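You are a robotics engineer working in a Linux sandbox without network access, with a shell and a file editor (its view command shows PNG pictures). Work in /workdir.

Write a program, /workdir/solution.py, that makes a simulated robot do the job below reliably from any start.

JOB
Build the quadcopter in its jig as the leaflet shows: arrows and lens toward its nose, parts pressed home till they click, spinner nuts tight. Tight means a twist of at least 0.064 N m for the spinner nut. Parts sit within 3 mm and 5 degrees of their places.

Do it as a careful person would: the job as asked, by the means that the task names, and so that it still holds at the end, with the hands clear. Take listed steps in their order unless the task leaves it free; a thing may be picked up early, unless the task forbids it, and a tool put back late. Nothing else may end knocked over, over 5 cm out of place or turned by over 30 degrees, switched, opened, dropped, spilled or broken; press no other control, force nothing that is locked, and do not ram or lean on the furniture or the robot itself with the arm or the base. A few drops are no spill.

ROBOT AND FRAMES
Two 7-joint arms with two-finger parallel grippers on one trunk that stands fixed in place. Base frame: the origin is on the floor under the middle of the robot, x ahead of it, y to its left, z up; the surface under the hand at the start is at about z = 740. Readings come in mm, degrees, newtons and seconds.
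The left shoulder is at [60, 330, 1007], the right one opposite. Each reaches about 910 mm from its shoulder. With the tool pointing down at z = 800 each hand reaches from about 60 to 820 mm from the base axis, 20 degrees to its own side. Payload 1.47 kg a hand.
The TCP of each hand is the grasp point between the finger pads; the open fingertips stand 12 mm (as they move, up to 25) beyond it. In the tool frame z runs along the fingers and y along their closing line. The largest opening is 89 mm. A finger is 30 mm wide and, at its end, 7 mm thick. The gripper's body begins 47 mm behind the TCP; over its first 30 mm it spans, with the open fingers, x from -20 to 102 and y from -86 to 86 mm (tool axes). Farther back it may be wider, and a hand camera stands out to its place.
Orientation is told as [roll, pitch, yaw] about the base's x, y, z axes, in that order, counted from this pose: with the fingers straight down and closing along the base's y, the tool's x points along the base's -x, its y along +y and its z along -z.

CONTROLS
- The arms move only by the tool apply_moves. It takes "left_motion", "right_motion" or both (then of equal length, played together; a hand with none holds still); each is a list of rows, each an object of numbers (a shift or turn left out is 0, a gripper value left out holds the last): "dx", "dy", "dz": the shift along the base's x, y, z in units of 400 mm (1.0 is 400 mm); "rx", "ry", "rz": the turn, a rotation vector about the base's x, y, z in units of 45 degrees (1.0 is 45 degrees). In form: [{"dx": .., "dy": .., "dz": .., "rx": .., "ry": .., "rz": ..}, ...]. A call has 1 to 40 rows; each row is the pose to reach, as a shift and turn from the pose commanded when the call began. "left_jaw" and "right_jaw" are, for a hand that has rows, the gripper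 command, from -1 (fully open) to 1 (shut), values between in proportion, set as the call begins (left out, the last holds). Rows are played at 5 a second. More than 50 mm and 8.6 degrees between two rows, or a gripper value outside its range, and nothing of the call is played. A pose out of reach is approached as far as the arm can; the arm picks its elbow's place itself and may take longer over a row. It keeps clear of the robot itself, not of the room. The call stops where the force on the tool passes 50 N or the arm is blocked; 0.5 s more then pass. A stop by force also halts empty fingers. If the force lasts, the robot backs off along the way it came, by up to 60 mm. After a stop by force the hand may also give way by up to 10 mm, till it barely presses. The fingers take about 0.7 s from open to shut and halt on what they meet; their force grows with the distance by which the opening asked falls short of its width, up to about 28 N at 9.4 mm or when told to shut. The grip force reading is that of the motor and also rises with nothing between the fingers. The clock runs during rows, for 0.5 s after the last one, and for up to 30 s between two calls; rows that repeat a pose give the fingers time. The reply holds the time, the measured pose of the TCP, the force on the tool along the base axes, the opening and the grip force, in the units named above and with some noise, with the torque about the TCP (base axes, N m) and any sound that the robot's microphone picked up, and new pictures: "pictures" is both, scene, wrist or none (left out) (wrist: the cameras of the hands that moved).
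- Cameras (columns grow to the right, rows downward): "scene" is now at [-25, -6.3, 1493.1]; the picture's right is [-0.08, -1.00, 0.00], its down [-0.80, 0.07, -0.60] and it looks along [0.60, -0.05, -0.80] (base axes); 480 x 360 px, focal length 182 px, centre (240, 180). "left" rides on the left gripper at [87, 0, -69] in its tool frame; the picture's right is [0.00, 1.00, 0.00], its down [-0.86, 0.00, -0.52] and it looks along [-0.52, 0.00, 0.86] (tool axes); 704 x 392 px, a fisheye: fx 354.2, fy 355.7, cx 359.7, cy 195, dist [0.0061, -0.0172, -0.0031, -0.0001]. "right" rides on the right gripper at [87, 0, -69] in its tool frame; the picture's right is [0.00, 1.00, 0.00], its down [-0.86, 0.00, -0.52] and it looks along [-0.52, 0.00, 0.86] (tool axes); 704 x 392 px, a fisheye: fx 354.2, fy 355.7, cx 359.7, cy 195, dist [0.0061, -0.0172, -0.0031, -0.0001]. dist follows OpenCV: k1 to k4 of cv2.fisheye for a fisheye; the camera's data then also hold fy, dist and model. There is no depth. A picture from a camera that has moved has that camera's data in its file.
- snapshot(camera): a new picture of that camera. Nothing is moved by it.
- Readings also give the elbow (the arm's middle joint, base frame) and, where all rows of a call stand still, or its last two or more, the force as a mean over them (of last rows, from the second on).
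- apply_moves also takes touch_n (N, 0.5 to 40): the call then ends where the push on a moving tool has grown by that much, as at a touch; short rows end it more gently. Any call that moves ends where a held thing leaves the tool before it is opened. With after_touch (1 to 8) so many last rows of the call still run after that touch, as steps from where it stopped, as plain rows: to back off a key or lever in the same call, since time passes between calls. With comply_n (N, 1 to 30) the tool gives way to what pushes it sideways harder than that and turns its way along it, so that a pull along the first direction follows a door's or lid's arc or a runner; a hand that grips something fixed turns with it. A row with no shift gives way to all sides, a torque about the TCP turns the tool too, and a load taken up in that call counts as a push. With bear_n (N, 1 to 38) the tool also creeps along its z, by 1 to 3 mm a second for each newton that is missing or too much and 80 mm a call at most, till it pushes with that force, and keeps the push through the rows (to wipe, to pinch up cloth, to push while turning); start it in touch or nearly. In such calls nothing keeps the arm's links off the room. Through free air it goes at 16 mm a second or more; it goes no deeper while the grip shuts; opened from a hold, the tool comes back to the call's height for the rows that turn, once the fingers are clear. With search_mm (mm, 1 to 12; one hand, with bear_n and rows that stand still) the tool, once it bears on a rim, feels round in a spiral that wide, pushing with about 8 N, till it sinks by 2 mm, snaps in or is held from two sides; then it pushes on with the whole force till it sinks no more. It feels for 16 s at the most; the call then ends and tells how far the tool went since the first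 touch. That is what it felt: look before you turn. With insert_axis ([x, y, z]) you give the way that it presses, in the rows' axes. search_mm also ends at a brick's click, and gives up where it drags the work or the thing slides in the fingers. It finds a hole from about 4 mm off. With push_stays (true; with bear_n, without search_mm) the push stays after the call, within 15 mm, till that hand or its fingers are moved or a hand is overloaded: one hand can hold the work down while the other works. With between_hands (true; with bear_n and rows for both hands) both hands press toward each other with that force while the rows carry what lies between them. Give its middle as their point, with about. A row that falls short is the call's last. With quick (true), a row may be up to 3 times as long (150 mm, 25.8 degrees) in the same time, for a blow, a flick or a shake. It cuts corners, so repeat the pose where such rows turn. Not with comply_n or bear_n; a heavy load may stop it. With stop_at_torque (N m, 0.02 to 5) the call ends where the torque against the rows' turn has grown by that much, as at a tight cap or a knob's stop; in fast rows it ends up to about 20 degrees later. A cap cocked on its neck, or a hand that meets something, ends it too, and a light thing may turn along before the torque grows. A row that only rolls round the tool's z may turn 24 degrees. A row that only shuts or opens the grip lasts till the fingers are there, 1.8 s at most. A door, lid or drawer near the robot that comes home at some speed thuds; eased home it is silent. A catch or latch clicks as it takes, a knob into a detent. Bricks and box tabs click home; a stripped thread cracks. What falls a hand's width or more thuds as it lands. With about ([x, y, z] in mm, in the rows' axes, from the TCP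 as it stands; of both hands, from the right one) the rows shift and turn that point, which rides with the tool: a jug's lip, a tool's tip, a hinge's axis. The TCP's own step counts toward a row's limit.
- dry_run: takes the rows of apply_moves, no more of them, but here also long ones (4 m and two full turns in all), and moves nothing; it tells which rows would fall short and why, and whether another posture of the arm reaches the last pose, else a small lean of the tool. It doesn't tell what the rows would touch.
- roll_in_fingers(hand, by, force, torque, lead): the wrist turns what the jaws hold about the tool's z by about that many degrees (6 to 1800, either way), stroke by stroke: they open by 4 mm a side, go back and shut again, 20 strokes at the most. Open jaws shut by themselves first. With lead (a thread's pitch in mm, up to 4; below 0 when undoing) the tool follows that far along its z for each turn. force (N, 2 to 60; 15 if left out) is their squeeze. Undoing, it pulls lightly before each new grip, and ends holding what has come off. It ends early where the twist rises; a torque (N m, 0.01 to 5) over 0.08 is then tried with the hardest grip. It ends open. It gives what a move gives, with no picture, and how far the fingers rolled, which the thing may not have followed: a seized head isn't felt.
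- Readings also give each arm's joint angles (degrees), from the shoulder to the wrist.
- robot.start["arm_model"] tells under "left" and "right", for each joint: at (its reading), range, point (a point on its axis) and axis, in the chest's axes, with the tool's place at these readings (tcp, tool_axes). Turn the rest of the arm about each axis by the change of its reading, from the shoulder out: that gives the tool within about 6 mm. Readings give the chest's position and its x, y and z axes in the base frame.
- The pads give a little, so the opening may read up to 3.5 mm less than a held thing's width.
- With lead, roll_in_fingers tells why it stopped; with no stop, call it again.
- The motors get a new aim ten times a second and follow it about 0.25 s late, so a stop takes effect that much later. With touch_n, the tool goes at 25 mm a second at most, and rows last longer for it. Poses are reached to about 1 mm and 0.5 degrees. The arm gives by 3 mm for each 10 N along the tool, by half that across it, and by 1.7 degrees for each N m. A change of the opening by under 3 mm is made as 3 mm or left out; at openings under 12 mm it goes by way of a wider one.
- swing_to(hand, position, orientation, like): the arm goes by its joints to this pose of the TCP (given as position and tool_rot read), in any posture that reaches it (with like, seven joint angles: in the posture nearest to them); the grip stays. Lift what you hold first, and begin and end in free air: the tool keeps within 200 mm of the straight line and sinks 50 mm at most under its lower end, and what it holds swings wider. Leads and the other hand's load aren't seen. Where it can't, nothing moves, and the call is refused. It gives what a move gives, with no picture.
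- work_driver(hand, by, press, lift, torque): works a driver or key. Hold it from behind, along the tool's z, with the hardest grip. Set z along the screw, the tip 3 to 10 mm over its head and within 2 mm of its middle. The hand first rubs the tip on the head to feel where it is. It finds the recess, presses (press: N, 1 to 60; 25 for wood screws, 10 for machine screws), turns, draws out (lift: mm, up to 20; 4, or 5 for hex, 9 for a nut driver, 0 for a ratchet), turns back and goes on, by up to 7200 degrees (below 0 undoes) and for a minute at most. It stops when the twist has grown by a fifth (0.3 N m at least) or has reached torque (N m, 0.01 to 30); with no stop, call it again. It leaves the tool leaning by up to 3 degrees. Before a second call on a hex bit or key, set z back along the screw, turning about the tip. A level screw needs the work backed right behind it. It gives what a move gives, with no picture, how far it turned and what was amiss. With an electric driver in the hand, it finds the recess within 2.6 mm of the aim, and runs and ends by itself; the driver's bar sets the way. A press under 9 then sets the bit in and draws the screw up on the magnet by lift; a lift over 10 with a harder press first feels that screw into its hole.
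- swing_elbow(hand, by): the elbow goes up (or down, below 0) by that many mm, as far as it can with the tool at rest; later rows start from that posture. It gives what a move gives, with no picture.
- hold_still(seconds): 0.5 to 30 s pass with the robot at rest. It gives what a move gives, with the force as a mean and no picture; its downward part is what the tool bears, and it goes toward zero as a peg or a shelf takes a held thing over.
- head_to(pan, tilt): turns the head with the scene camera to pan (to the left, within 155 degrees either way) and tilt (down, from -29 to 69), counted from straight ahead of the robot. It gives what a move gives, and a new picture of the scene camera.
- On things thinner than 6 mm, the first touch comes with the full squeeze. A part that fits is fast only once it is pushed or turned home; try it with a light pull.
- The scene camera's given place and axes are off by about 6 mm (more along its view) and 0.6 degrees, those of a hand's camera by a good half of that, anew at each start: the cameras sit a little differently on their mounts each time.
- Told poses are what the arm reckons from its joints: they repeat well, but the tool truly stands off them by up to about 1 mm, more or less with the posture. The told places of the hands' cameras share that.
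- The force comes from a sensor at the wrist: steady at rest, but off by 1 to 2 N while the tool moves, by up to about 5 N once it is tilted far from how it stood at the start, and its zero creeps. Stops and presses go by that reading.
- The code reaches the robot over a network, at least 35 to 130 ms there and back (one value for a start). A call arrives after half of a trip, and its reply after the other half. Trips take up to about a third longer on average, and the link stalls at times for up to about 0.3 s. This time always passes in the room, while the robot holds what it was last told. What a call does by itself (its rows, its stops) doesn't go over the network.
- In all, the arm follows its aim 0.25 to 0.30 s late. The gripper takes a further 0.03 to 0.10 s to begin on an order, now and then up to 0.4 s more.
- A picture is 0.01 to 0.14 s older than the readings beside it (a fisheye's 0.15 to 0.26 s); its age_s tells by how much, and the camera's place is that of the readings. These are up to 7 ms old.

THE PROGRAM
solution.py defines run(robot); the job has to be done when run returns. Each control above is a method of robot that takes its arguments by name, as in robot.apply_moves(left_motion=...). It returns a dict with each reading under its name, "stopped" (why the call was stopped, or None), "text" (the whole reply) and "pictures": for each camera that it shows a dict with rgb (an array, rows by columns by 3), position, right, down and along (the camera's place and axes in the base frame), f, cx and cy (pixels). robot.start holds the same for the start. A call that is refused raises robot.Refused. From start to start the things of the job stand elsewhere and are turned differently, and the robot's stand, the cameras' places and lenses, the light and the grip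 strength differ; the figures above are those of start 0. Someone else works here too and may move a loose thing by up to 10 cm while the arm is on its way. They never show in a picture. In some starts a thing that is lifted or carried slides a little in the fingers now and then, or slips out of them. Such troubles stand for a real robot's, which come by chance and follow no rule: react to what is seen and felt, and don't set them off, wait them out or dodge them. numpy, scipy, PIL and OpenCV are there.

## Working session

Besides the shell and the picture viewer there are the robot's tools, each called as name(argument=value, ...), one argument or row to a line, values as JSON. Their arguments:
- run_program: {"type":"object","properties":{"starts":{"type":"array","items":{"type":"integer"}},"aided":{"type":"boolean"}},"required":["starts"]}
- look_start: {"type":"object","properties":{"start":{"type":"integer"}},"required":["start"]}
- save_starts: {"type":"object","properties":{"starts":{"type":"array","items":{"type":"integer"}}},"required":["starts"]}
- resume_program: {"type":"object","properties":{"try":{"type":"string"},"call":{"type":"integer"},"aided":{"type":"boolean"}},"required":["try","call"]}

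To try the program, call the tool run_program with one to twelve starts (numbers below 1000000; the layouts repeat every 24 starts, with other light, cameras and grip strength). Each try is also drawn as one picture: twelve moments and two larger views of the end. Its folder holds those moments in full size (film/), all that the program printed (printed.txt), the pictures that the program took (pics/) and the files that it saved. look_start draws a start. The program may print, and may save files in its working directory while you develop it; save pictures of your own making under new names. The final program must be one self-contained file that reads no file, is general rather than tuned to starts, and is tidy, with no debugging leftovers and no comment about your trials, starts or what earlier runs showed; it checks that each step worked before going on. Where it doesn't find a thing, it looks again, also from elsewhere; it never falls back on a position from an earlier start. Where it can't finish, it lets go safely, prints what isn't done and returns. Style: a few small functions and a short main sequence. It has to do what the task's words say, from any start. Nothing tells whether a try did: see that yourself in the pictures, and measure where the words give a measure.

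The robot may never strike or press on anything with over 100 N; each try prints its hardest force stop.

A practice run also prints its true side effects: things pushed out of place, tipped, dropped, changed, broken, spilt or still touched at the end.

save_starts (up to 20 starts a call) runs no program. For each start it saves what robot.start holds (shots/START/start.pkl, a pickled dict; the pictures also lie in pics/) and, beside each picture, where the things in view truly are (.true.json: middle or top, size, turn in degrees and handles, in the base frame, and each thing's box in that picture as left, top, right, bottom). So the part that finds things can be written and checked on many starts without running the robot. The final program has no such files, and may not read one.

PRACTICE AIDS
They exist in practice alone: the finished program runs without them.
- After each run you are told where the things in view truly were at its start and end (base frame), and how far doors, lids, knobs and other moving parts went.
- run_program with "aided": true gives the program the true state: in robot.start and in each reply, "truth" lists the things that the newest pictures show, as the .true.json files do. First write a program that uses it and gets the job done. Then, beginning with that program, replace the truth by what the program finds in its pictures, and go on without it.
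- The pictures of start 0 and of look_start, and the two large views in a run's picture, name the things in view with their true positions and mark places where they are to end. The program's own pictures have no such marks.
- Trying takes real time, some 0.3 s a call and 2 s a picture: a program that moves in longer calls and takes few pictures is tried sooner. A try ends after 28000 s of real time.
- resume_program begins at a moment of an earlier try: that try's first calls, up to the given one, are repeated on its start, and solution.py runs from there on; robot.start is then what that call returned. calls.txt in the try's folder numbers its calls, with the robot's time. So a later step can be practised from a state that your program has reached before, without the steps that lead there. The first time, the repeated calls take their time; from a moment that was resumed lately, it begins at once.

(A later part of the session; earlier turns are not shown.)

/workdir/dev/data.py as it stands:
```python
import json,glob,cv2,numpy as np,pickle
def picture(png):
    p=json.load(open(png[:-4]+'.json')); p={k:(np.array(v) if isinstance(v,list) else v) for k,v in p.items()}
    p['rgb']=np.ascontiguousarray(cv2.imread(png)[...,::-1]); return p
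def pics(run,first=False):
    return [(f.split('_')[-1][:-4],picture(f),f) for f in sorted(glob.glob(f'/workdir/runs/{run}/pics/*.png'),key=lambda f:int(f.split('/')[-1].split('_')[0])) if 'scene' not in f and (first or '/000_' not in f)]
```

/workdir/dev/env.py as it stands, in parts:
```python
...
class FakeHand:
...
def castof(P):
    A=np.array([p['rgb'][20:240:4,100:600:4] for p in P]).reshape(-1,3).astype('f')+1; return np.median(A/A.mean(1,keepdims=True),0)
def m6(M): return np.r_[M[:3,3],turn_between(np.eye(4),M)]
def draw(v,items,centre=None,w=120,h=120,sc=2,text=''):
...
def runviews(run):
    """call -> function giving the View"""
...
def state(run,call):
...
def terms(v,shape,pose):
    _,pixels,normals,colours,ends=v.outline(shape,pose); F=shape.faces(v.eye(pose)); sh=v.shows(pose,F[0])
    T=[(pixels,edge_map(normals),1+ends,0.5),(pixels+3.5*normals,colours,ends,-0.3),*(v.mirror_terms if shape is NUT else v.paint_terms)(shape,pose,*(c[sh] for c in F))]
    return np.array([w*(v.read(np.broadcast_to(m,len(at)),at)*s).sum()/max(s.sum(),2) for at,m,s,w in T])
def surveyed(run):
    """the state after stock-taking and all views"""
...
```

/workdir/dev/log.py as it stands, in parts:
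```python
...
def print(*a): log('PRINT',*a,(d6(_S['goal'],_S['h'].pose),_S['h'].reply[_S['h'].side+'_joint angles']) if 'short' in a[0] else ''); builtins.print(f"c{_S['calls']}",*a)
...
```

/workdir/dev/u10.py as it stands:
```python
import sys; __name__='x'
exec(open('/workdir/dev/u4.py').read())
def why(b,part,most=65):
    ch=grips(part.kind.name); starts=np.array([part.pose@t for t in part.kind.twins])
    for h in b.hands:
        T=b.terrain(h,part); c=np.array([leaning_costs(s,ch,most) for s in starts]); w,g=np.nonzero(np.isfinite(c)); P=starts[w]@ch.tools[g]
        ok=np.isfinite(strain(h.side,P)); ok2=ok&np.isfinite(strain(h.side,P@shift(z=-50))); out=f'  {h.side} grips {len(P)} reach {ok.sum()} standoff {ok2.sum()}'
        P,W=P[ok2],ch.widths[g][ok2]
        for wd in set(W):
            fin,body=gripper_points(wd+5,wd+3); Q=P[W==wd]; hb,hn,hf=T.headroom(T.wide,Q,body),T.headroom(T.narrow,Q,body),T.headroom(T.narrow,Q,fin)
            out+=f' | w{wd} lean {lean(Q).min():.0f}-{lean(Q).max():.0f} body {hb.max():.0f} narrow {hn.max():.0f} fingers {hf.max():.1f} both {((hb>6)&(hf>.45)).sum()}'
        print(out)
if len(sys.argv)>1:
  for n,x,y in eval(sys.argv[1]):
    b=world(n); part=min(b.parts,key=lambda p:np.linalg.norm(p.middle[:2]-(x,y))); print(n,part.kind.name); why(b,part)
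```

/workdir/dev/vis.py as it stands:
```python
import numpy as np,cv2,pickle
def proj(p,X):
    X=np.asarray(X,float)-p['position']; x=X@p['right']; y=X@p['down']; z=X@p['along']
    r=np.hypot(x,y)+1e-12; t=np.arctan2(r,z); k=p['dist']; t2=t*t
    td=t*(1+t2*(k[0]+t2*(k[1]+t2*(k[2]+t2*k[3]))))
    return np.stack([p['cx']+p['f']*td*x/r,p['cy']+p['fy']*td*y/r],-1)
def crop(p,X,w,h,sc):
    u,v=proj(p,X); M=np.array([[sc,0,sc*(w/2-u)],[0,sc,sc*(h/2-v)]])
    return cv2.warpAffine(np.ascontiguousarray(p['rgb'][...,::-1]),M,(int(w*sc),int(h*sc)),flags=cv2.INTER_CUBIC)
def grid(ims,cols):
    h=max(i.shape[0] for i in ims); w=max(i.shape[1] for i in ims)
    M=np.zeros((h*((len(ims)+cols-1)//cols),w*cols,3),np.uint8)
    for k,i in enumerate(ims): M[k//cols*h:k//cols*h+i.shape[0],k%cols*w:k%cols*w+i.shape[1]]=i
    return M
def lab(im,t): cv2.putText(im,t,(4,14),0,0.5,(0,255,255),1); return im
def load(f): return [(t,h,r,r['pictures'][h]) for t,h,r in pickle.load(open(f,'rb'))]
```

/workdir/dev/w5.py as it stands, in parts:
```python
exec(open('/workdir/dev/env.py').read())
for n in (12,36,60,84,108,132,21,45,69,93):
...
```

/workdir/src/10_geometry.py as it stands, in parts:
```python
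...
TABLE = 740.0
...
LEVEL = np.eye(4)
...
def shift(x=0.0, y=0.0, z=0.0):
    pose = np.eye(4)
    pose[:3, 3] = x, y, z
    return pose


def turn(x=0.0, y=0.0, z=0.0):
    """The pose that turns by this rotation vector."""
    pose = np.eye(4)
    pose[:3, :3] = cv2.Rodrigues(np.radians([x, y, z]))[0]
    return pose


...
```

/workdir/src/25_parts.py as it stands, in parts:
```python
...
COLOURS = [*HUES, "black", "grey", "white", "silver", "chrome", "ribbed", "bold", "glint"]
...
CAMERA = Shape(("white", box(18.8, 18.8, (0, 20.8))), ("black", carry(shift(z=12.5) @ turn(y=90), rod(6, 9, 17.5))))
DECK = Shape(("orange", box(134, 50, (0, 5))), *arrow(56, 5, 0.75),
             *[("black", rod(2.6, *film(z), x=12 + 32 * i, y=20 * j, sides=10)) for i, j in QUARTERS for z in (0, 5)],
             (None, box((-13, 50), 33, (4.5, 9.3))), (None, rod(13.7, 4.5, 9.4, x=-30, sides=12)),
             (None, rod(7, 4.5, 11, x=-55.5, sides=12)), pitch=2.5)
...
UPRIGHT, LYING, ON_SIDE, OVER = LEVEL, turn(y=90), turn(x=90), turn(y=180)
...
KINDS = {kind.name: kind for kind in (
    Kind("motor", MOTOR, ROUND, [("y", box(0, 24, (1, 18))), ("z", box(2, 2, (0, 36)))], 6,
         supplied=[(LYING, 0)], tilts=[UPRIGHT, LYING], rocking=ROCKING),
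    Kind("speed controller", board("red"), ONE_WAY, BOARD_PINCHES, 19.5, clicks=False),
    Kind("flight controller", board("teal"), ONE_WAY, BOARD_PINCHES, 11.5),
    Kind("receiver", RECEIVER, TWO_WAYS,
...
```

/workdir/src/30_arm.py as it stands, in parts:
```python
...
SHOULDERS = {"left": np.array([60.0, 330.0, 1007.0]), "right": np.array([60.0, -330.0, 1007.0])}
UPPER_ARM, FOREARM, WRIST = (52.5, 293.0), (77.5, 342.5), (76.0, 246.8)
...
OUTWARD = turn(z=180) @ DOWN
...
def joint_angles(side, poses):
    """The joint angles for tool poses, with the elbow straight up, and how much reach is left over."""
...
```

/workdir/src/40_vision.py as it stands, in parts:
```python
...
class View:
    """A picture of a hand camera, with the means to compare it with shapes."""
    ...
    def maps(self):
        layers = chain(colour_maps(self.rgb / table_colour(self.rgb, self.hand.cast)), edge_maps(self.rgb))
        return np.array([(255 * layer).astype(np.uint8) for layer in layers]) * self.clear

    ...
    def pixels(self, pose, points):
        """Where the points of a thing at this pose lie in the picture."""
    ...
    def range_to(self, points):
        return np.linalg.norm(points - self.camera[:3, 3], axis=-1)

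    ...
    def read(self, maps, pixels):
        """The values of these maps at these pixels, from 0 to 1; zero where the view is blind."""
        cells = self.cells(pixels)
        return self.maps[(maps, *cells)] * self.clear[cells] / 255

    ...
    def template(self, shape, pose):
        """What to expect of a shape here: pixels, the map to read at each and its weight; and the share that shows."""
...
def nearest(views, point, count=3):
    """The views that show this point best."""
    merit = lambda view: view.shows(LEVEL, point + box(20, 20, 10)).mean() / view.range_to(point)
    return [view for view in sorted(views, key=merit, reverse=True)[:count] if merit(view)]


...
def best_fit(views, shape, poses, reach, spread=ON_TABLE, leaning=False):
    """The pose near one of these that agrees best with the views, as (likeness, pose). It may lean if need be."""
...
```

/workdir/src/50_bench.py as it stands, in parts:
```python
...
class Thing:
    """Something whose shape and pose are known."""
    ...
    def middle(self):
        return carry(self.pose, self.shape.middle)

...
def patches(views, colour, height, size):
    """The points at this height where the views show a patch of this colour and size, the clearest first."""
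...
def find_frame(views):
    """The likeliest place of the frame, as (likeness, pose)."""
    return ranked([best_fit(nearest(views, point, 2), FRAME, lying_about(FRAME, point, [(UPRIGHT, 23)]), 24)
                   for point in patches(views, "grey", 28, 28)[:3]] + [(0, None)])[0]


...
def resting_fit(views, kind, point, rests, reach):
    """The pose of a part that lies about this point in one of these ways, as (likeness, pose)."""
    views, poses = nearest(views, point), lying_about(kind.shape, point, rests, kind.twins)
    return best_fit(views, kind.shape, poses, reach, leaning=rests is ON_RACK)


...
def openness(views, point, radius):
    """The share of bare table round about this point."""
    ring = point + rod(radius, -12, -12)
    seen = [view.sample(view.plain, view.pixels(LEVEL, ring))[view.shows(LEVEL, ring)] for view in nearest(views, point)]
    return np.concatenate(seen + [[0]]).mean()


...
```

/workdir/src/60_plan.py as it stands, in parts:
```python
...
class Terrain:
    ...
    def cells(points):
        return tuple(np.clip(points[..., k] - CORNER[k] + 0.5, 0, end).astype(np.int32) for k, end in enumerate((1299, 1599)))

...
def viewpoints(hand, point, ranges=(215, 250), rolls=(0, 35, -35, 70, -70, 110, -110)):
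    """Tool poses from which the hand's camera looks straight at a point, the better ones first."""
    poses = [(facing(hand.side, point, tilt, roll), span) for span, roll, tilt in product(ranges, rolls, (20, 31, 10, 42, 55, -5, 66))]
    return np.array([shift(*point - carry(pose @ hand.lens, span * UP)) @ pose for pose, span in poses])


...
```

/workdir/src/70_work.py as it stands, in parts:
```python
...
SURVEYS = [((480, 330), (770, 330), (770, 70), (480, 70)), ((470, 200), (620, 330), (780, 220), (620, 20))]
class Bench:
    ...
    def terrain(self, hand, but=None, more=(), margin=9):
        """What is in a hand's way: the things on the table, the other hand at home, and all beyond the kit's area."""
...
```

```bash
cd /workdir; rm -f v/a.png; cat > dev/w6.py <<'E'
exec(open('/workdir/dev/env.py').read())
def outreach(angles):
    pan, first, _, bend = np.radians(np.moveaxis(angles, -1, 0)[:4])
    elbow = UPPER_ARM[0] * np.cos(first) + UPPER_ARM[1] * np.sin(first)
    wrist = elbow - FOREARM[0] * np.cos(first + bend) + FOREARM[1] * np.sin(first + bend)
    return -elbow * np.sin(pan), -wrist * np.sin(pan)
h=FakeHand('right'); h.home=shift(*SHOULDERS['right'])@shift(290)@OUTWARD
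for spots in SURVEYS:
    P=[h.home]+[viewpoints(h, np.array([x, -y, TABLE]), [380], [0])[1] for x,y in spots]+[h.home]
    Q=joint_angles('right',np.array(P))[0]
    for p,a,b in zip(P[1:],Q,Q[1:]): print(p[:3,3],b.round(),np.max(outreach(np.linspace(a,b,20)),1))
P=pics('042_start41'); H={s:FakeHand(s) for s in SHOULDERS}; ims=[]
for s in H:
    H[s].cast=castof([p for k,p,f in P if k==s]).astype('f')
    V=[View(H[s],p,89) for k,p,f in P if k==s]
    for VV in (V[:4],V):
        sc,pose=find_frame(VV); print(s,H[s].cast,sc,pose[:3,3] if pose is not None else None,patches(VV,'grey',28,28)[:4,:2].tolist())
    for v in V[2:4]:
        ims+=[draw(v,[],(665,0,765),300,200,1.4,s),cv2.resize(cv2.cvtColor(v.maps[COLOURS.index('grey')],cv2.COLOR_GRAY2BGR),(420,280))]
cv2.imwrite('v/a.png',grid(ims,2))
E
python dev/w6.py
```

```text
[ 442.05 -330.   1016.37] [ -0. -41.  -0. 156.   0.  34.   0.] [-0.  0.]
[ 732.05 -330.   1016.37] [-0. 18. -0. 99.  0. 33.  0.] [0. 0.]
[ 734.36  -83.05 1016.37] [20. 27.  0. 85.  0. 37.  0.] [0. 0.]
[ 447.73  -89.98 1016.37] [ 32. -24.   0. 144.   0.  28.   0.] [  37.15 -138.83]
[ 350. -330. 1007.] [ -0. -38.  -0. 143.   0.  74.   0.] [37.19  0.  ]
[ 433.82 -211.47 1016.37] [ 18. -39.   0. 155.   0.  33.  -0.] [42.94  0.  ]
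[ 582.05 -330.   1016.37] [ -0. -10.  -0. 133.   0.  27.   0.] [42.94  0.  ]
[ 742.48 -225.73 1016.37] [ 9. 21.  0. 94.  0. 34.  0.] [-0.  0.]
[ 586.79  -38.38 1016.37] [ 29.   4.   0. 116.   0.  29.   0.] [-23.34 -75.23]
[ 350. -330. 1007.] [ -0. -38.  -0. 143.   0.  74.   0.] [11.52  0.  ]
left [1.14 1.03 0.83] 0.21003926252592633 [585.83 513.39 740.  ] [[600.0, 501.0], [600.0, 597.0], [858.0, 381.0], [681.0, -27.0]]
left [1.14 1.03 0.83] 0.20602169677518264 [588.5  513.19 740.  ] [[600.0, 504.0], [600.0, 597.0], [858.0, 381.0], [684.0, -30.0]]
right [1.16 1.04 0.79] 0.4441065774788159 [660.36 -25.26 740.  ] [[861.0, 417.0], [681.0, -21.0], [864.0, 153.0], [729.0, -99.0]]
right [1.16 1.04 0.79] 0.454816640970581 [661.62 -25.98 740.  ] [[612.0, 483.0], [861.0, 417.0], [681.0, -21.0], [864.0, 153.0]]
```

View /workdir/v/a.png

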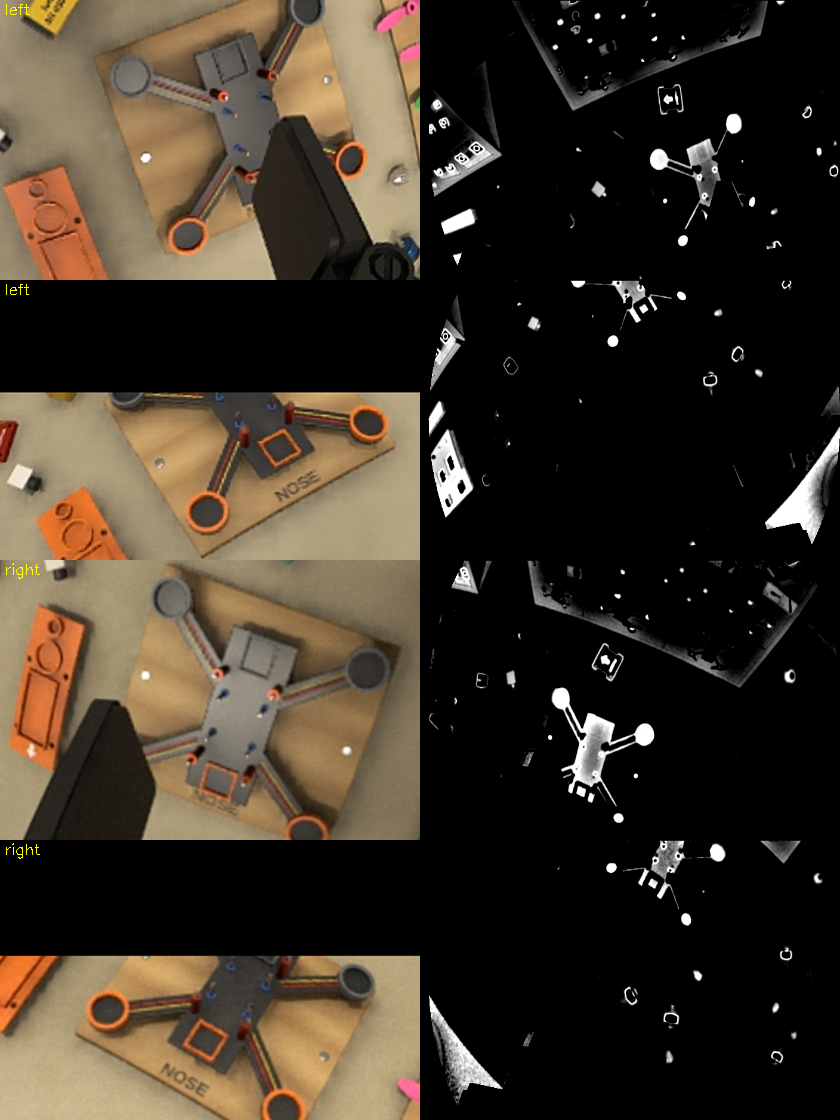

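```bash
cd /workdir; rm -f v/a.png; dev/l 042_start42 0 200 | grep -i "camera\|frame \[" | cut -c1-150; cat > dev/w7.py <<'E'
exec(open('/workdir/dev/env.py').read())
b,V=surveyed('042_start42'); at=np.array([665,247,750.]); ims=[]
N=nearest(V,at,8)
for v in N[:4]:
    s,p=resting_fit([v],KINDS['camera'],at,[(UPRIGHT,0)],8); print(round(v.range_to(at)),round(s,2),terms(v,CAMERA,p))
    u,w=v.pixels(LEVEL,at).astype(int)
    ims+=[draw(v,[(CAMERA,p)],at,120,120,2.5,f'{s:.2f}'),cv2.resize(cv2.cvtColor(np.pad(v.maps[COLOURS.index('white')],60)[w:w+120,u:u+120],cv2.COLOR_GRAY2BGR),(300,300))]
for VV in (V[:14],V):
    sp=patches(VV,'white',12,np.clip(0.55*CAMERA.solids[0].radius,6,20)); d=np.linalg.norm(sp-at,axis=1); print(len(sp),d.argmin(),d.min(),openness(VV,at,CAMERA.radius+14))
cv2.imwrite('v/a.png',grid(ims,4))
E
python dev/w7.py
```

```text
c70] examine False camera@[748.5 -26 750.4] tilt0 0.36 truth[665 247 750] yaw-34.0 tilt0
c78] examine False camera@[803.6 454.6 750.4] tilt0 0.33 truth[665 247 750] yaw-34.0 tilt0
c115] examine False camera@[750.6 -27.7 750.4] tilt0 0.29 truth[665 247 750] yaw-34.0 tilt0
c122] examine False camera@[804 453.8 750.4] tilt0 0.35 truth[665 247 750] yaw-34.0 tilt0
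c129] examine False camera@[796.8 -157.8 750.4] tilt0 0.17 truth[665 247 750] yaw-34.0 tilt0
c136] examine False camera@[804.9 229.5 750.4] tilt0 0.16 truth[665 247 750] yaw-34.0 tilt0
c179] examine False camera@[805 453.4 750.4] tilt0 0.34 truth[665 247 750] yaw-34.0 tilt0
c187] examine False camera@[748.5 -26.9 750.4] tilt0 0.30 truth[665 247 750] yaw-34.0 tilt0
c194] examine False camera@[809.6 242.9 750.4] tilt0 0.18 truth[665 247 750] yaw-34.0 tilt0
c196] examine False camera@[527.5 403 750.4] tilt0 0.28 truth[665 247 750] yaw-34.0 tilt0
c196] PRINT Stopped: the camera was not found 
272 0.42 [ 0.21 -0.    0.22]
275 0.44 [ 0.17 -0.    0.27]
278 0.43 [ 0.2  -0.    0.23]
355 0.44 [ 0.21 -0.03  0.26]
47 2 9.16515138991168 0.743801652892562
49 1 5.744562646538029 0.959349593495935
```

View /workdir/v/a.png

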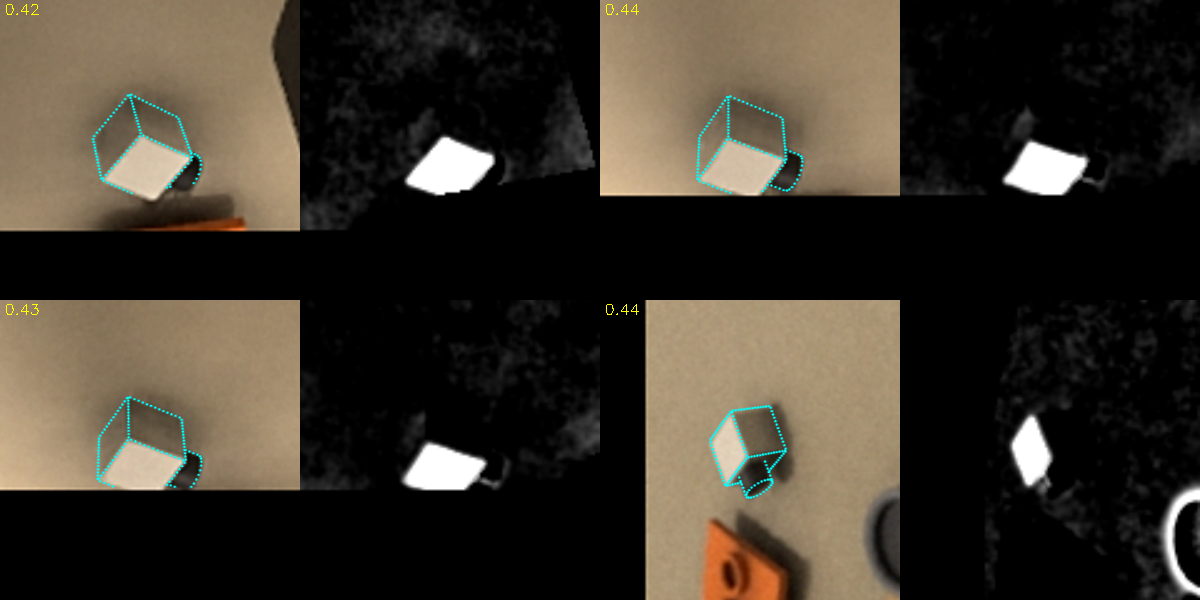

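```bash
cd /workdir; dev/lg 042_start42 0 70 | cut -c1-130; cat dev/stock.py
```

```text
c24] frame [614.4 70.6 740 0 0 -179.8] rack [-2.2 205 0 0 0 0.2] [array([-0.9, 2.2, 0.4, 0.2, 0.2, -0.1]), array([1 , 0.6, -4.7, 0
c46] frame [614.7 69.8 739.8 -0.1 0 -180 ] rack [-3.7 204.7 0.2 0 0 0.1] [array([0.1, -0.1, -0.2, -0.1, 0.1, 0 ]), array([-1.2, -0
c46] examine True motor@[476.9 14.2 751.9] tilt90 0.65 truth[477 14 752] yaw11.0 tilt90
c49] examine True motor@[584.8 -241.3 751.9] tilt90 0.63 truth[584 -241 752] yaw-52.0 tilt90
c49] examine True motor@[685.3 -297.5 751.9] tilt90 0.65 truth[685 -296 752] yaw168.0 tilt90
c52] examine True motor@[808.7 -265 751.9] tilt90 0.55 truth[809 -264 752] yaw94.0 tilt90
c52] examine True speed controller@[606 -64.6 744.2] tilt0 0.77 truth[606 -64 744] yaw25.0 tilt0
c58] examine True flight controller@[460.6 158.4 744.2] tilt0 0.85 truth[461 159 744] yaw-122.0 tilt0
c61] examine True receiver@[791.9 296.5 749 ] tilt0 0.83 truth[792 297 749] yaw81.0 tilt0
c61] examine True deck@[606.4 239.2 755.6] tilt0 0.62 
c61] examine True antenna@[509.2 -253.6 746.9] tilt86 0.67 
c64] examine True battery@[331.3 154.5 750.9] tilt0 0.89 truth[331 155 751] yaw53.0 tilt0
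c68] examine True pink propeller@[695.2 -111.6 750.2] tilt0 0.78 truth[695 -111 750] yaw-88.0 tilt0
c70] examine True green propeller@[521.6 -144.8 750.2] tilt0 0.77 truth[522 -144 750] yaw-90.0 tilt0
c70] examine True green propeller@[560.3 -135.4 760.2] tilt0 0.75 truth[560 -135 760] yaw-88.0 tilt0
c70] examine True pink propeller@[596.6 -147.5 750.2] tilt0 0.74 truth[597 -147 750] yaw-88.0 tilt0
c70] examine False camera@[748.5 -26 750.4] tilt0 0.36 truth[665 247 750] yaw-34.0 tilt0
import sys,re,glob,numpy as np
for d in sys.argv[1:]:
    out=[]
    for l in open(f'/workdir/runs/{d}/log.txt'):
        if 'INSTALL' in l: break
        if 'examine' not in l: continue
        m=re.search(r'examine True (.*?)@\[(.*?)\] tilt(\d+) (\S+)(?: truth\[(.*?)\])?',l)
        if not m: out.append('F:'+re.search(r"\('(\w{3})",l)[1]+re.search(r'\) (\S+)',l[l.index('array'):].replace(')) ',') '))[1]); continue
        e=np.linalg.norm(np.array(m[2].split(),float)-np.array(m[5].split(),float)) if m[5] else -1
        if float(m[4])<0.55 or e>2.5: out.append(f"{m[1][:3]}{m[4]}"+(f'!{e:.0f}' if e>2.5 else '?' if e<0 else ''))
    print(d[4:],*out)
```

```bash
cd /workdir; rm -f v/a.png; cat > dev/w7.py <<'E'
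exec(open('/workdir/dev/env.py').read())
b,V=surveyed('042_start42'); P=pics('042_start42'); V=[v for v,(s,p,f) in zip(V,P) if int(f.split('/')[-1][:3])<=60]; ims=[]
at=np.array([606,239,755.]); part=Thing(DECK,None,KINDS['deck'])
print(patches(V,'orange',12,20)[:5])
good=best_fit(nearest(V,at-(40,0,0)),DECK,[shift(566,240,750)@turn(z=180)],4)
for v in nearest(V,at):
    s,p=resting_fit(nearest(V,at),KINDS['deck'],at,[(UPRIGHT,10)],8)
    print(round(v.range_to(at)),round(s,2),m6(p),terms(v,DECK,p),v.template(DECK,p)[3],'good',good[0],terms(v,DECK,good[1]))
    ims+=[draw(v,[(DECK,p)],at,260,260,1.5),draw(v,[(DECK,good[1])],at,260,260,1.5)]
cv2.imwrite('v/a.png',grid(ims[::2]+ims[1::2],3))
E
python dev/w7.py
```

```text
[[603. 240. 752.]
 [525. 243. 752.]]
331 0.56 [594.37 238.91 750.2   -0.    -0.    -0.12] [ 0.2  -0.    0.18  0.11 -0.12  0.11 -0.  ] 0.6395759717314488 good 0.7065890703114657 [ 0.35 -0.    0.35  0.17 -0.19]
364 0.56 [594.37 238.91 750.2   -0.    -0.    -0.12] [ 0.23 -0.03  0.27  0.15 -0.13  0.15 -0.  ] 0.9139784946236559 good 0.7065890703114657 [ 0.31 -0.    0.34  0.17 -0.19  0.17 -0.  ]
396 0.56 [594.37 238.91 750.2   -0.    -0.    -0.12] [ 0.2  -0.03  0.25  0.13 -0.1   0.13 -0.  ] 1.0 good 0.7065890703114657 [ 0.33 -0.    0.33  0.16 -0.16  0.16 -0.  ]
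```

View /workdir/v/a.png

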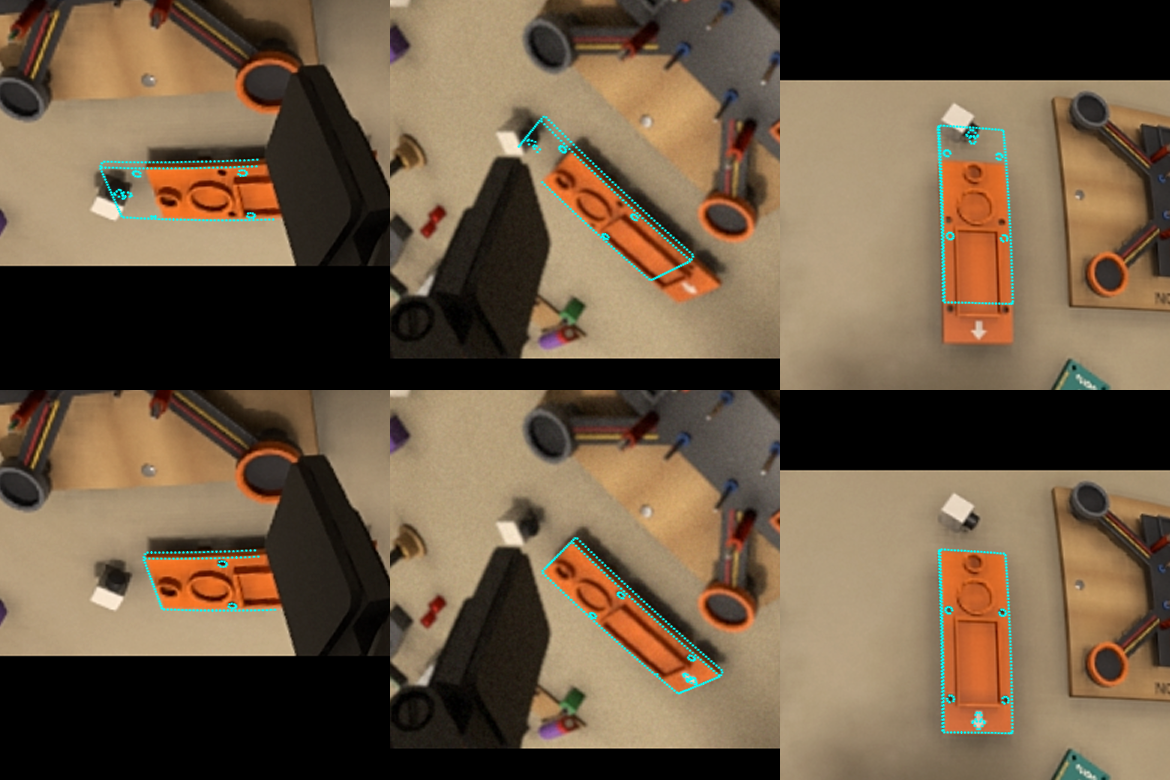

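```bash
cd /workdir; rm -f v/a.png; cat > dev/w8.py <<'E'
import sys; ARG=eval(sys.argv[1]); sys.argv=sys.argv[:1]
exec(open('/workdir/dev/u10.py').read().split("if len(sys.argv)>1:\n  for")[0])
ims=[]
for run,c,x,y in ARG:
    b=state(run,c); part=min(b.parts,key=lambda p:np.linalg.norm(p.middle[:2]-(x,y))); print(run,part.kind.name,m6(part.pose),b.frame.pose[:3,3]); why(b,part)
    R=runviews(run); V=[R[k]() for k in R if k<=c+6][-5:]; v=nearest(V,part.middle)[0]
    ims.append(draw(v,[(part.shape,part.pose)],part.middle,400,300,1.3,f'{run} {part.kind.name}'))
    T=b.terrain(b.hands[0],part); i,j=T.cells(part.middle); m=T.narrow[i-150:i+150,j-200:j+200][::-1,::-1]
    im=cv2.applyColorMap(np.clip(np.sqrt(m-TABLE)*18,0,255).astype('u1'),cv2.COLORMAP_TURBO); 
    for p in part.points: im[int(150-p[0]+part.middle[0]),int(200-p[1]+part.middle[1])]=255
    ims.append(cv2.resize(im,(520,390),interpolation=cv2.INTER_NEAREST))
cv2.imwrite('v/a.png',grid(ims,2))
E
python dev/w8.py "[('042_start39',305,841,103),('042_start45',335,774,396),('042_start37',950,519,-195)]"
```

```text
042_start39 flight controller [841.85 101.78 740.2    0.    -0.    17.26] [613.74 -80.05 740.41]
  left grips 736 reach 24 standoff 24 | w39.7 lean 30-60 body -53 narrow -32 fingers 2.4 both 0
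  right grips 736 reach 0 standoff 0
042_start45 receiver [773.55 396.57 740.    -0.     0.   179.19] [614.47 120.55 739.22]
  left grips 5768 reach 2026 standoff 1700 | w17.5 lean 0-40 body -19 narrow -9 fingers 12.0 both 0 | w21.6 lean 0-30 body -75 narrow -19 fingers 11.7 both 0
  right grips 5768 reach 0 standoff 0
042_start37 green propeller [ 517.48 -195.9   740.2    -0.      0.     66.69] [615.38  20.14 739.03]
  left grips 776 reach 644 standoff 592 | w13.0 lean 0-40 body 35 narrow 39 fingers -3.6 both 0
  right grips 776 reach 776 standoff 776 | w13.0 lean 0-40 body 38 narrow 40 fingers -3.6 both 0
```

View /workdir/v/a.png

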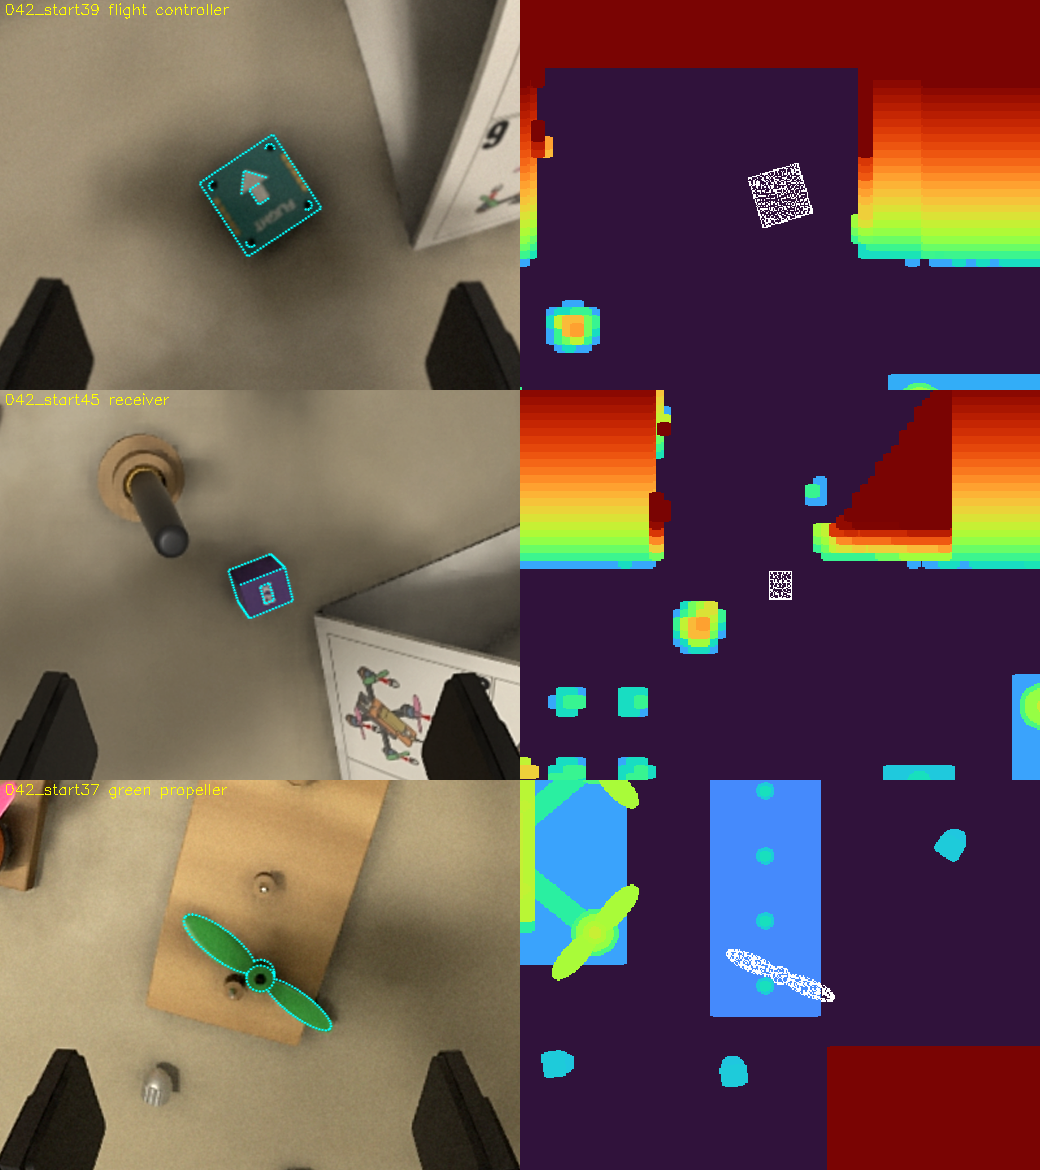

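```bash
cd /workdir; dev/l 042_start37 195 545 | grep -v "press\|heard\|feel False" | cut -c1-165 | head -75
```

```text
c200] sight [-0.6 0.1 0 0 0 2.6] 0.78 motor@[373 20.2 758 ] tilt0 truth[372 21 758] yaw19.0 tilt0
c218] feel True [375.4 18.4 775.7] F[0.1 -0.5 0.8] w23.7
c221] set True motor@[373.4 20.4 758 ] tilt0 0.75 rival 0.76 truth[373 21 758] yaw20.0 tilt0
c221] PRINT Trying the motor again: it has slid in the fingers 
c221] move fit motor@[373.4 20.4 758 ] tilt0 left lean 0>0 w24 cost0.8 end [681.4 94.1 767 ] tilt0 tip [0 0 7.5]
c225] sight [-0.7 0.4 0 0 0 2.6] 0.74 motor@[372.7 20.9 758 ] tilt0 truth[373 21 758] yaw20.0 tilt0
c238] in hand [1.8 -0.1 0 0 0.1 0 ] 0.57 rival 0.58 [682.9 94 803.3] truth[681 94 803] yaw131.0 tilt0
c243] feel True [680 94.3 802 ] F[0.6 -0.6 1.2] w24.1
c248] move set_down motor@[402.2 -333.3 751.9] tilt90 right lean 20>68 w24 cost5.0 end [369.2 -75.3 744.4] tilt22 tip [-3 0 17.5]
c255] sight [-0.1 0 0 0 0 0.1] 0.62 motor@[402.1 -333.3 751.9] tilt90 truth[402 -333 752] yaw91.0 tilt90
c268] feel True [366.7 -61.5 769.6] F[-0.2 -0.3 0.5] w23.7
c271] set True motor@[369.4 -76.9 758 ] tilt0 0.79 rival 0.80 truth[369 -76 758] yaw128.0 tilt0
c271] move fit motor@[369.4 -76.9 758 ] tilt0 left lean 0>0 w24 cost0.6 end [549.4 94.2 767 ] tilt0 tip [0 0 7.5]
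c280] sight [0.2 0.2 0 0 0 4.8] 0.75 motor@[369.6 -76.6 758 ] tilt0 truth[369 -76 758] yaw128.0 tilt0
c290] in hand [0.7 -0.2 0 0 0.3 0 ] 0.54 rival 0.52 [550.3 94 802.9] truth[549 94 803] yaw-179.0 tilt0
c295] feel True [549.1 93.8 802.7] F[-0.1 -0.4 0.5] w24.1
c300] move set_down speed controller@[745.8 157.2 744.2] tilt0 left lean 10>10 w40 cost2.7 end [470 280 740.2] tilt0 tip [0 -0.2 3 ]
c306] sight [-0.6 0 0 0 0 0.1] 0.85 speed controller@[745.2 157.2 744.2] tilt0 truth[746 157 744] yaw-147.0 tilt0
c313] STOP left the held thing left the tool; the commanded pose is now the [741.9 154.7 792.5] [-0.5 -0.7 -0.1] 15.6
c314] PRINT Trying the speed controller again: it slipped out of the fingers 
c323] examine True speed controller@[747.2 157.1 744.2] tilt0 0.78 truth[747 157 744] yaw-148.0 tilt0
c323] move set_down speed controller@[747.2 157.1 744.2] tilt0 left lean 10>10 w40 cost3.1 end [470 280 740.2] tilt0 tip [0 -0.2 3 ]
c326] sight [-0.9 0 0 0 0 0.1] 0.81 speed controller@[746.4 157.1 744.2] tilt0 truth[747 157 744] yaw-148.0 tilt0
c337] feel True [469.8 276 767.1] F[-0.5 -0.4 0.5] w40.0
c340] set True speed controller@[469.8 278.9 744.2] tilt0 0.86 rival 0.86 truth[470 280 744] yaw-90.0 tilt0
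c340] move fit speed controller@[469.8 278.9 744.2] tilt0 left lean 5>5 w40 cost1.5 end [615.4 20.1 770 ] tilt0 tip [0.2 0 2 ]
c343] sight [0.8 0.6 0 0 0 -0.1] 0.92 speed controller@[470.6 279.5 744.2] tilt0 truth[470 280 744] yaw-90.0 tilt0
c354] in hand [0.7 0.3 0.1 0 0.8 0 ] 1.00 rival 0.79 [616.6 19.9 805.1] truth[615 20 805] yaw-90.0 tilt0
c362] offset 0.6 0.58 [615.4 20.2 774 ] truth[614 21 775] yaw-90.0 tilt0
c362] move fit flight controller@[396.8 218.8 744.2] tilt0 left lean 10>10 w40 cost2.6 end [615.4 20.2 778 ] tilt0 tip [-0.2 0 3 ]
c366] sight [0.2 0.8 0 0 0 0.2] 0.88 flight controller@[397 219.6 744.2] tilt0 truth[395 219 744] yaw127.0 tilt0
c378] in hand [-0.5 0.6 0 0 0.2 -0.2] 0.87 rival 0.57 [616.1 20.7 805.5] truth[617 20 805] yaw-90.0 tilt0
c383] feel True [610.1 19.7 809.6] F[-0.7 -0.2 1 ] w40.0
c394] feel True [400.4 221 769.4] F[0.1 -0.5 0.2] w40.0
c397] set True flight controller@[398 218.7 744.2] tilt0 0.88 rival 0.88 truth[397 218 744] yaw127.0 tilt0
c397] PRINT Trying the flight controller again: it did not go into its seat 
c397] move fit flight controller@[398 218.7 744.2] tilt0 left lean 10>10 w40 cost3.0 end [615.4 20.2 778 ] tilt0 tip [-0.2 0 3 ]
c400] sight [0.1 0 0 0 0 0 ] 0.86 flight controller@[398.1 218.7 744.2] tilt0 truth[397 218 744] yaw127.0 tilt0
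c412] in hand [-1.6 0.8 0 0 0.7 -0.1] 0.84 rival 0.53 [617.2 20.8 805.7] truth[618 20 805] yaw-90.0 tilt0
c414] feel True [609 19.8 807.8] F[-0.6 -0.5 0.9] w40.0
c419] move fit receiver@[460.3 70.9 749 ] tilt0 left lean 0>0 w18 cost1.3 end [665.4 20.1 767 ] tilt0 tip [-5 0 6]
c423] sight [0.4 -0.4 0 0 0 178.7] 0.84 receiver@[460.7 70.5 749 ] tilt0 truth[460 71 749] yaw-87.0 tilt0
c423] PRINT Trying the receiver again: it has shifted 
c423] move fit receiver@[460.7 70.5 749 ] tilt0 right lean 0>0 w18 cost1.5 end [665.4 20.1 767 ] tilt0 tip [-5 0 6]
c429] sight [-0.9 -0.2 0 0 0 -179.7] 0.87 receiver@[459.8 70.3 749 ] tilt0 truth[460 71 749] yaw-87.0 tilt0
c429] PRINT Trying the receiver again: it has shifted 
c429] move fit receiver@[459.8 70.3 749 ] tilt0 left lean 0>0 w18 cost1.7 end [665.4 20.1 767 ] tilt0 tip [-5 0 6]
c435] sight [0.9 0.1 0 0 0 179.9] 0.84 receiver@[460.7 70.4 749 ] tilt0 truth[460 71 749] yaw-87.0 tilt0
c435] PRINT Trying the receiver again: it has shifted 
c435] move fit receiver@[460.7 70.4 749 ] tilt0 right lean 0>0 w18 cost1.9 end [665.4 20.1 767 ] tilt0 tip [-5 0 6]
c441] sight [-0.8 -0.1 0 0 0 179.9] 0.86 receiver@[459.9 70.4 749 ] tilt0 truth[460 71 749] yaw-87.0 tilt0
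c441] PRINT Trying the receiver again: it has shifted 
c441] move fit receiver@[459.9 70.4 749 ] tilt0 right lean 0>0 w18 cost2.5 end [665.4 20.1 767 ] tilt0 tip [5 0 6]
c445] sight [-0.8 -0.1 0 0 0 179.7] 0.84 receiver@[459.1 70.3 749 ] tilt0 truth[460 71 749] yaw-87.0 tilt0
c445] PRINT Trying the receiver again: it has shifted 
c445] move fit receiver@[459.1 70.3 749 ] tilt0 right lean 0>0 w18 cost2.3 end [665.4 20.1 767 ] tilt0 tip [5 0 6]
c449] sight [0.8 -0.2 0 0 0 -1.1] 0.83 receiver@[459.9 70.1 749 ] tilt0 truth[460 71 749] yaw-87.0 tilt0
c462] in hand [0.6 0.2 0.1 0 -0.2 0 ] 0.81 rival 0.62 [665.7 19.3 793.3] truth[665 20 794] yaw-90.0 tilt1
c465] feel True [669.8 20 807 ] F[-0.3 0.2 1.1] w17.9
c477] feel True [464.6 70.7 777.8] F[0 0.7 0.8] w17.9
c480] set True receiver@[459.4 70 749 ] tilt0 0.86 rival 0.86 truth[459 71 749] yaw-87.0 tilt0
c480] PRINT Trying the receiver again: it did not go into its seat 
c480] move fit receiver@[459.4 70 749 ] tilt0 left lean 0>0 w18 cost2.7 end [665.4 20.1 767 ] tilt0 tip [-5 0 6]
c486] sight [-0.3 0.5 0 0 0 -2.8] 0.81 receiver@[459.2 70.5 749 ] tilt0 truth[459 71 749] yaw-87.0 tilt0
c507] feel True [455.1 69.6 773.7] F[-0.1 -0.5 0.4] w17.9
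c510] set True receiver@[459 70 749] tilt0 0.84 rival 0.84 truth[459 70 749] yaw-88.0 tilt0
c510] PRINT Trying the receiver again: it has slid in the fingers 
c510] move fit receiver@[459 70 749] tilt0 left lean 0>0 w18 cost2.1 end [665.4 20.1 767 ] tilt0 tip [-5 0 6]
c514] sight [1.8 -0.5 0 0 0 179.1] 0.84 receiver@[460.8 69.6 749 ] tilt0 truth[459 70 749] yaw-88.0 tilt0
c514] PRINT Trying the receiver again: it has shifted 
c514] move fit receiver@[460.8 69.6 749 ] tilt0 right lean 0>0 w18 cost2.9 end [665.4 20.1 767 ] tilt0 tip [5 0 6]
c520] sight [-2.2 0.1 0 0 0 -178.9] 0.82 receiver@[458.6 69.6 749 ] tilt0 truth[459 70 749] yaw-88.0 tilt0
c520] PRINT Trying the receiver again: it has shifted 
c520] move set_down receiver@[458.6 69.6 749 ] tilt0 left lean 5>5 w22 cost0.7 end [410 60 740] tilt0 tip [0 -0.6 2 ]
c526] sight [0.9 -0.5 0 0 0 -179.8] 0.88 receiver@[459.5 69.2 749 ] tilt0 truth[459 70 749] yaw-88.0 tilt0
```

```bash
cd /workdir; dev/l 042_start37 660 950 | grep -v "press\|heard\|feel" | cut -c1-165 | head -60
```

```text
c666] in hand [-0.6 -0.4 0 0.1 0 0.4] 0.56 rival 0.49 [683.1 19.7 844 ] 
c675] move fit battery@[766.2 250.2 750.9] tilt0 left lean 5>5 w28 cost1.7 end [609.4 20.2 797.5] tilt0 tip [5.2 0 12.6]
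c683] sight [0.3 0.5 0 0 0 -0.4] 0.91 battery@[766.4 250.7 750.9] tilt0 truth[766 250 751] yaw131.0 tilt0
c695] in hand [0 0.3 0.3 0 0.1 -0.1] 0.96 rival 0.75 [609.3 20 824.2] 
c705] move set_down pink propeller@[592.3 -187.1 750.2] tilt0 right lean 0>0 w13 cost1.4 end [490 -340 740.2] tilt0 tip [29 0 1]
c711] sight [-0.4 -0.7 0 0 0 -0.2] 0.76 pink propeller@[591.8 -187.9 750.2] tilt0 truth[592 -187 750] yaw-92.0 tilt0
c716] STOP right the held thing left the tool; the commanded pose is now the [591.2 -216.8 821.9] [-0.1 0.4 0.1] 0.0
c717] PRINT Trying the pink propeller again: it slipped out of the fingers 
c726] examine True pink propeller@[576.7 -192.2 748.9] tilt179 0.75 truth[577 -192 750] yaw-123.0 tilt0
c726] PRINT Trying the pink propeller again: no way to grip it was found 
c734] examine True pink propeller@[576.6 -192.2 748.5] tilt1 0.76 truth[577 -192 750] yaw-123.0 tilt0
c734] move set_down pink propeller@[576.6 -192.2 748.5] tilt1 right lean 5>5 w13 cost3.5 end [490 -340 740.2] tilt0 tip [32.1 0 3.7]
c737] sight [-0.1 -0.1 0 0 0 -0.1] 0.82 pink propeller@[576.5 -192.2 748.5] tilt1 truth[577 -192 750] yaw-123.0 tilt0
c748] set True pink propeller@[492.5 -337.8 746.5] tilt90 0.73 rival 0.73 truth[492 -337 747] yaw142.0 tilt91
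c748] move set_down pink propeller@[492.5 -337.8 746.5] tilt90 right lean 0>43 w8 cost4.2 end [491 -337.3 745.3] tilt47 tip [0 3 4]
c751] sight [-0.2 0.1 0 0 0 -0.1] 0.71 pink propeller@[492.3 -337.6 746.5] tilt90 truth[492 -337 747] yaw142.0 tilt91
c766] set True pink propeller@[491.8 -334.6 744 ] tilt0 0.79 rival 0.80 truth[493 -335 744] yaw-18.0 tilt0
c766] move fit pink propeller@[491.8 -334.6 744 ] tilt0 right lean 5>5 w13 cost1.1 end [549.4 -53.8 787.1] tilt0 tip [0.2 0 2 ]
c769] sight [1 -0.6 0 0 0 0.2] 0.81 pink propeller@[492.8 -335.1 744 ] tilt0 truth[493 -335 744] yaw-18.0 tilt0
c779] in hand [0.8 0.4 0.1 0 0.7 -0.3] 0.72 rival 0.69 [549.6 -54.9 819.2] truth[549 -54 820] yaw-41.0 tilt0
c782] STOP right it sank and bears again, or is held from two sides; the comm [550.1 -55.6 814.9] [0.5 0.3 2 ] 12.7
c788] offset 1.4 0.50 [549.4 -53.8 791.1] truth[548 -54 792] yaw-42.0 tilt0
c788] move set_down pink propeller@[682.9 -195.4 750.2] tilt0 right lean 0>0 w13 cost1.6 end [390 80 740.2] tilt0 tip [24 0 1]
c791] sight [-0.1 0.3 0 0 0 -0.1] 0.81 pink propeller@[682.8 -195.1 750.2] tilt0 truth[683 -195 750] yaw-88.0 tilt0
c807] set False pink propeller@[392.6 83.1 746.5] tilt90 0.05 rival 0.83 truth[384 78 744] yaw-38.0 tilt0
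c819] examine True pink propeller@[384.3 77.7 743.4] tilt0 0.75 truth[384 78 744] yaw-38.0 tilt0
c819] move fit pink propeller@[384.3 77.7 743.4] tilt0 left lean 5>5 w13 cost1.5 end [681.4 94.1 787 ] tilt0 tip [-8.1 0 2.7]
c822] sight [0 -0.2 0 0 0 0.1] 0.82 pink propeller@[384.3 77.6 743.4] tilt0 truth[384 78 744] yaw-38.0 tilt0
c836] in hand [0.3 -0.1 0 0 0.1 -0.5] 0.69 rival 0.65 [681.9 94 819.4] truth[681 94 820] yaw-41.0 tilt0
c846] offset 1.0 0.76 [681.4 94.1 791 ] truth[680 95 792] yaw-41.0 tilt0
c846] PRINT Trying the green propeller again: no way to grip it was found 
c855] examine True green propeller@[549.7 -178 750.2] tilt0 0.78 truth[549 -178 750] yaw-98.0 tilt0
c855] move set_down green propeller@[549.7 -178 750.2] tilt0 right lean 0>0 w13 cost2.4 end [490 -340 740.2] tilt0 tip [29 0 1]
c858] sight [-0.1 0.4 0 0 0 0 ] 0.83 green propeller@[549.6 -177.5 750.2] tilt0 truth[549 -178 750] yaw-98.0 tilt0
c866] PRINT Trying the green propeller again: it slipped out of the fingers 
c876] examine True green propeller@[549.8 -181.5 751.4] tilt88 0.60 truth[550 -181 753] yaw-106.0 tilt91
c876] move set_down green propeller@[549.8 -181.5 751.4] tilt88 right lean 2>0 w4 cost2.9 end [487.4 -336.9 746.6] tilt90 tip [28 -3 4]
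c880] sight [-0.2 0 0 0 0 -0.1] 0.65 green propeller@[549.5 -181.5 751.4] tilt88 truth[550 -181 753] yaw-106.0 tilt91
c895] set False green propeller@[487.4 -336.9 748.9] tilt180 0.02 rival 0.72 truth[493 -343 747] yaw40.0 tilt91
c904] examine True green propeller@[492.4 -342.9 746.6] tilt90 0.72 truth[493 -343 747] yaw40.0 tilt91
c904] move set_down green propeller@[492.4 -342.9 746.6] tilt90 right lean 0>43 w8 cost4.0 end [489 -337.3 745.3] tilt47 tip [0 3 4]
c907] sight [0.6 -0.2 0 0 0 -0.1] 0.72 green propeller@[493 -343 746.6] tilt90 truth[493 -343 747] yaw40.0 tilt91
c922] set True green propeller@[487.6 -333 744 ] tilt0 0.80 rival 0.79 truth[487 -333 744] yaw22.0 tilt0
c922] move fit green propeller@[487.6 -333 744 ] tilt0 right lean 0>0 w13 cost1.3 end [681.4 -53.9 787 ] tilt0 tip [-5 0 1]
c925] sight [0 -0.4 0 0 0 -0.1] 0.82 green propeller@[487.6 -333.4 744 ] tilt0 truth[487 -333 744] yaw22.0 tilt0
c933] in hand [0 0.4 0 0 0.7 0.1] 0.68 rival 0.66 [681.8 -54.8 818.9] truth[681 -55 819] yaw42.0 tilt0
c940] offset -0.0 0.73 [681.4 -53.9 791 ] truth[680 -54 792] yaw41.0 tilt0
c940] PRINT Trying the green propeller again: no way to grip it was found 
c946] examine True green propeller@[517.3 -196 744.2] tilt0 0.81 truth[519 -195 750] yaw-113.0 tilt0
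c946] PRINT Trying the green propeller again: no way to grip it was found 
c950] examine True green propeller@[517.5 -195.9 744.2] tilt0 0.81 truth[519 -195 750] yaw-113.0 tilt0
c950] PRINT Trying the green propeller again: no way to grip it was found 
```

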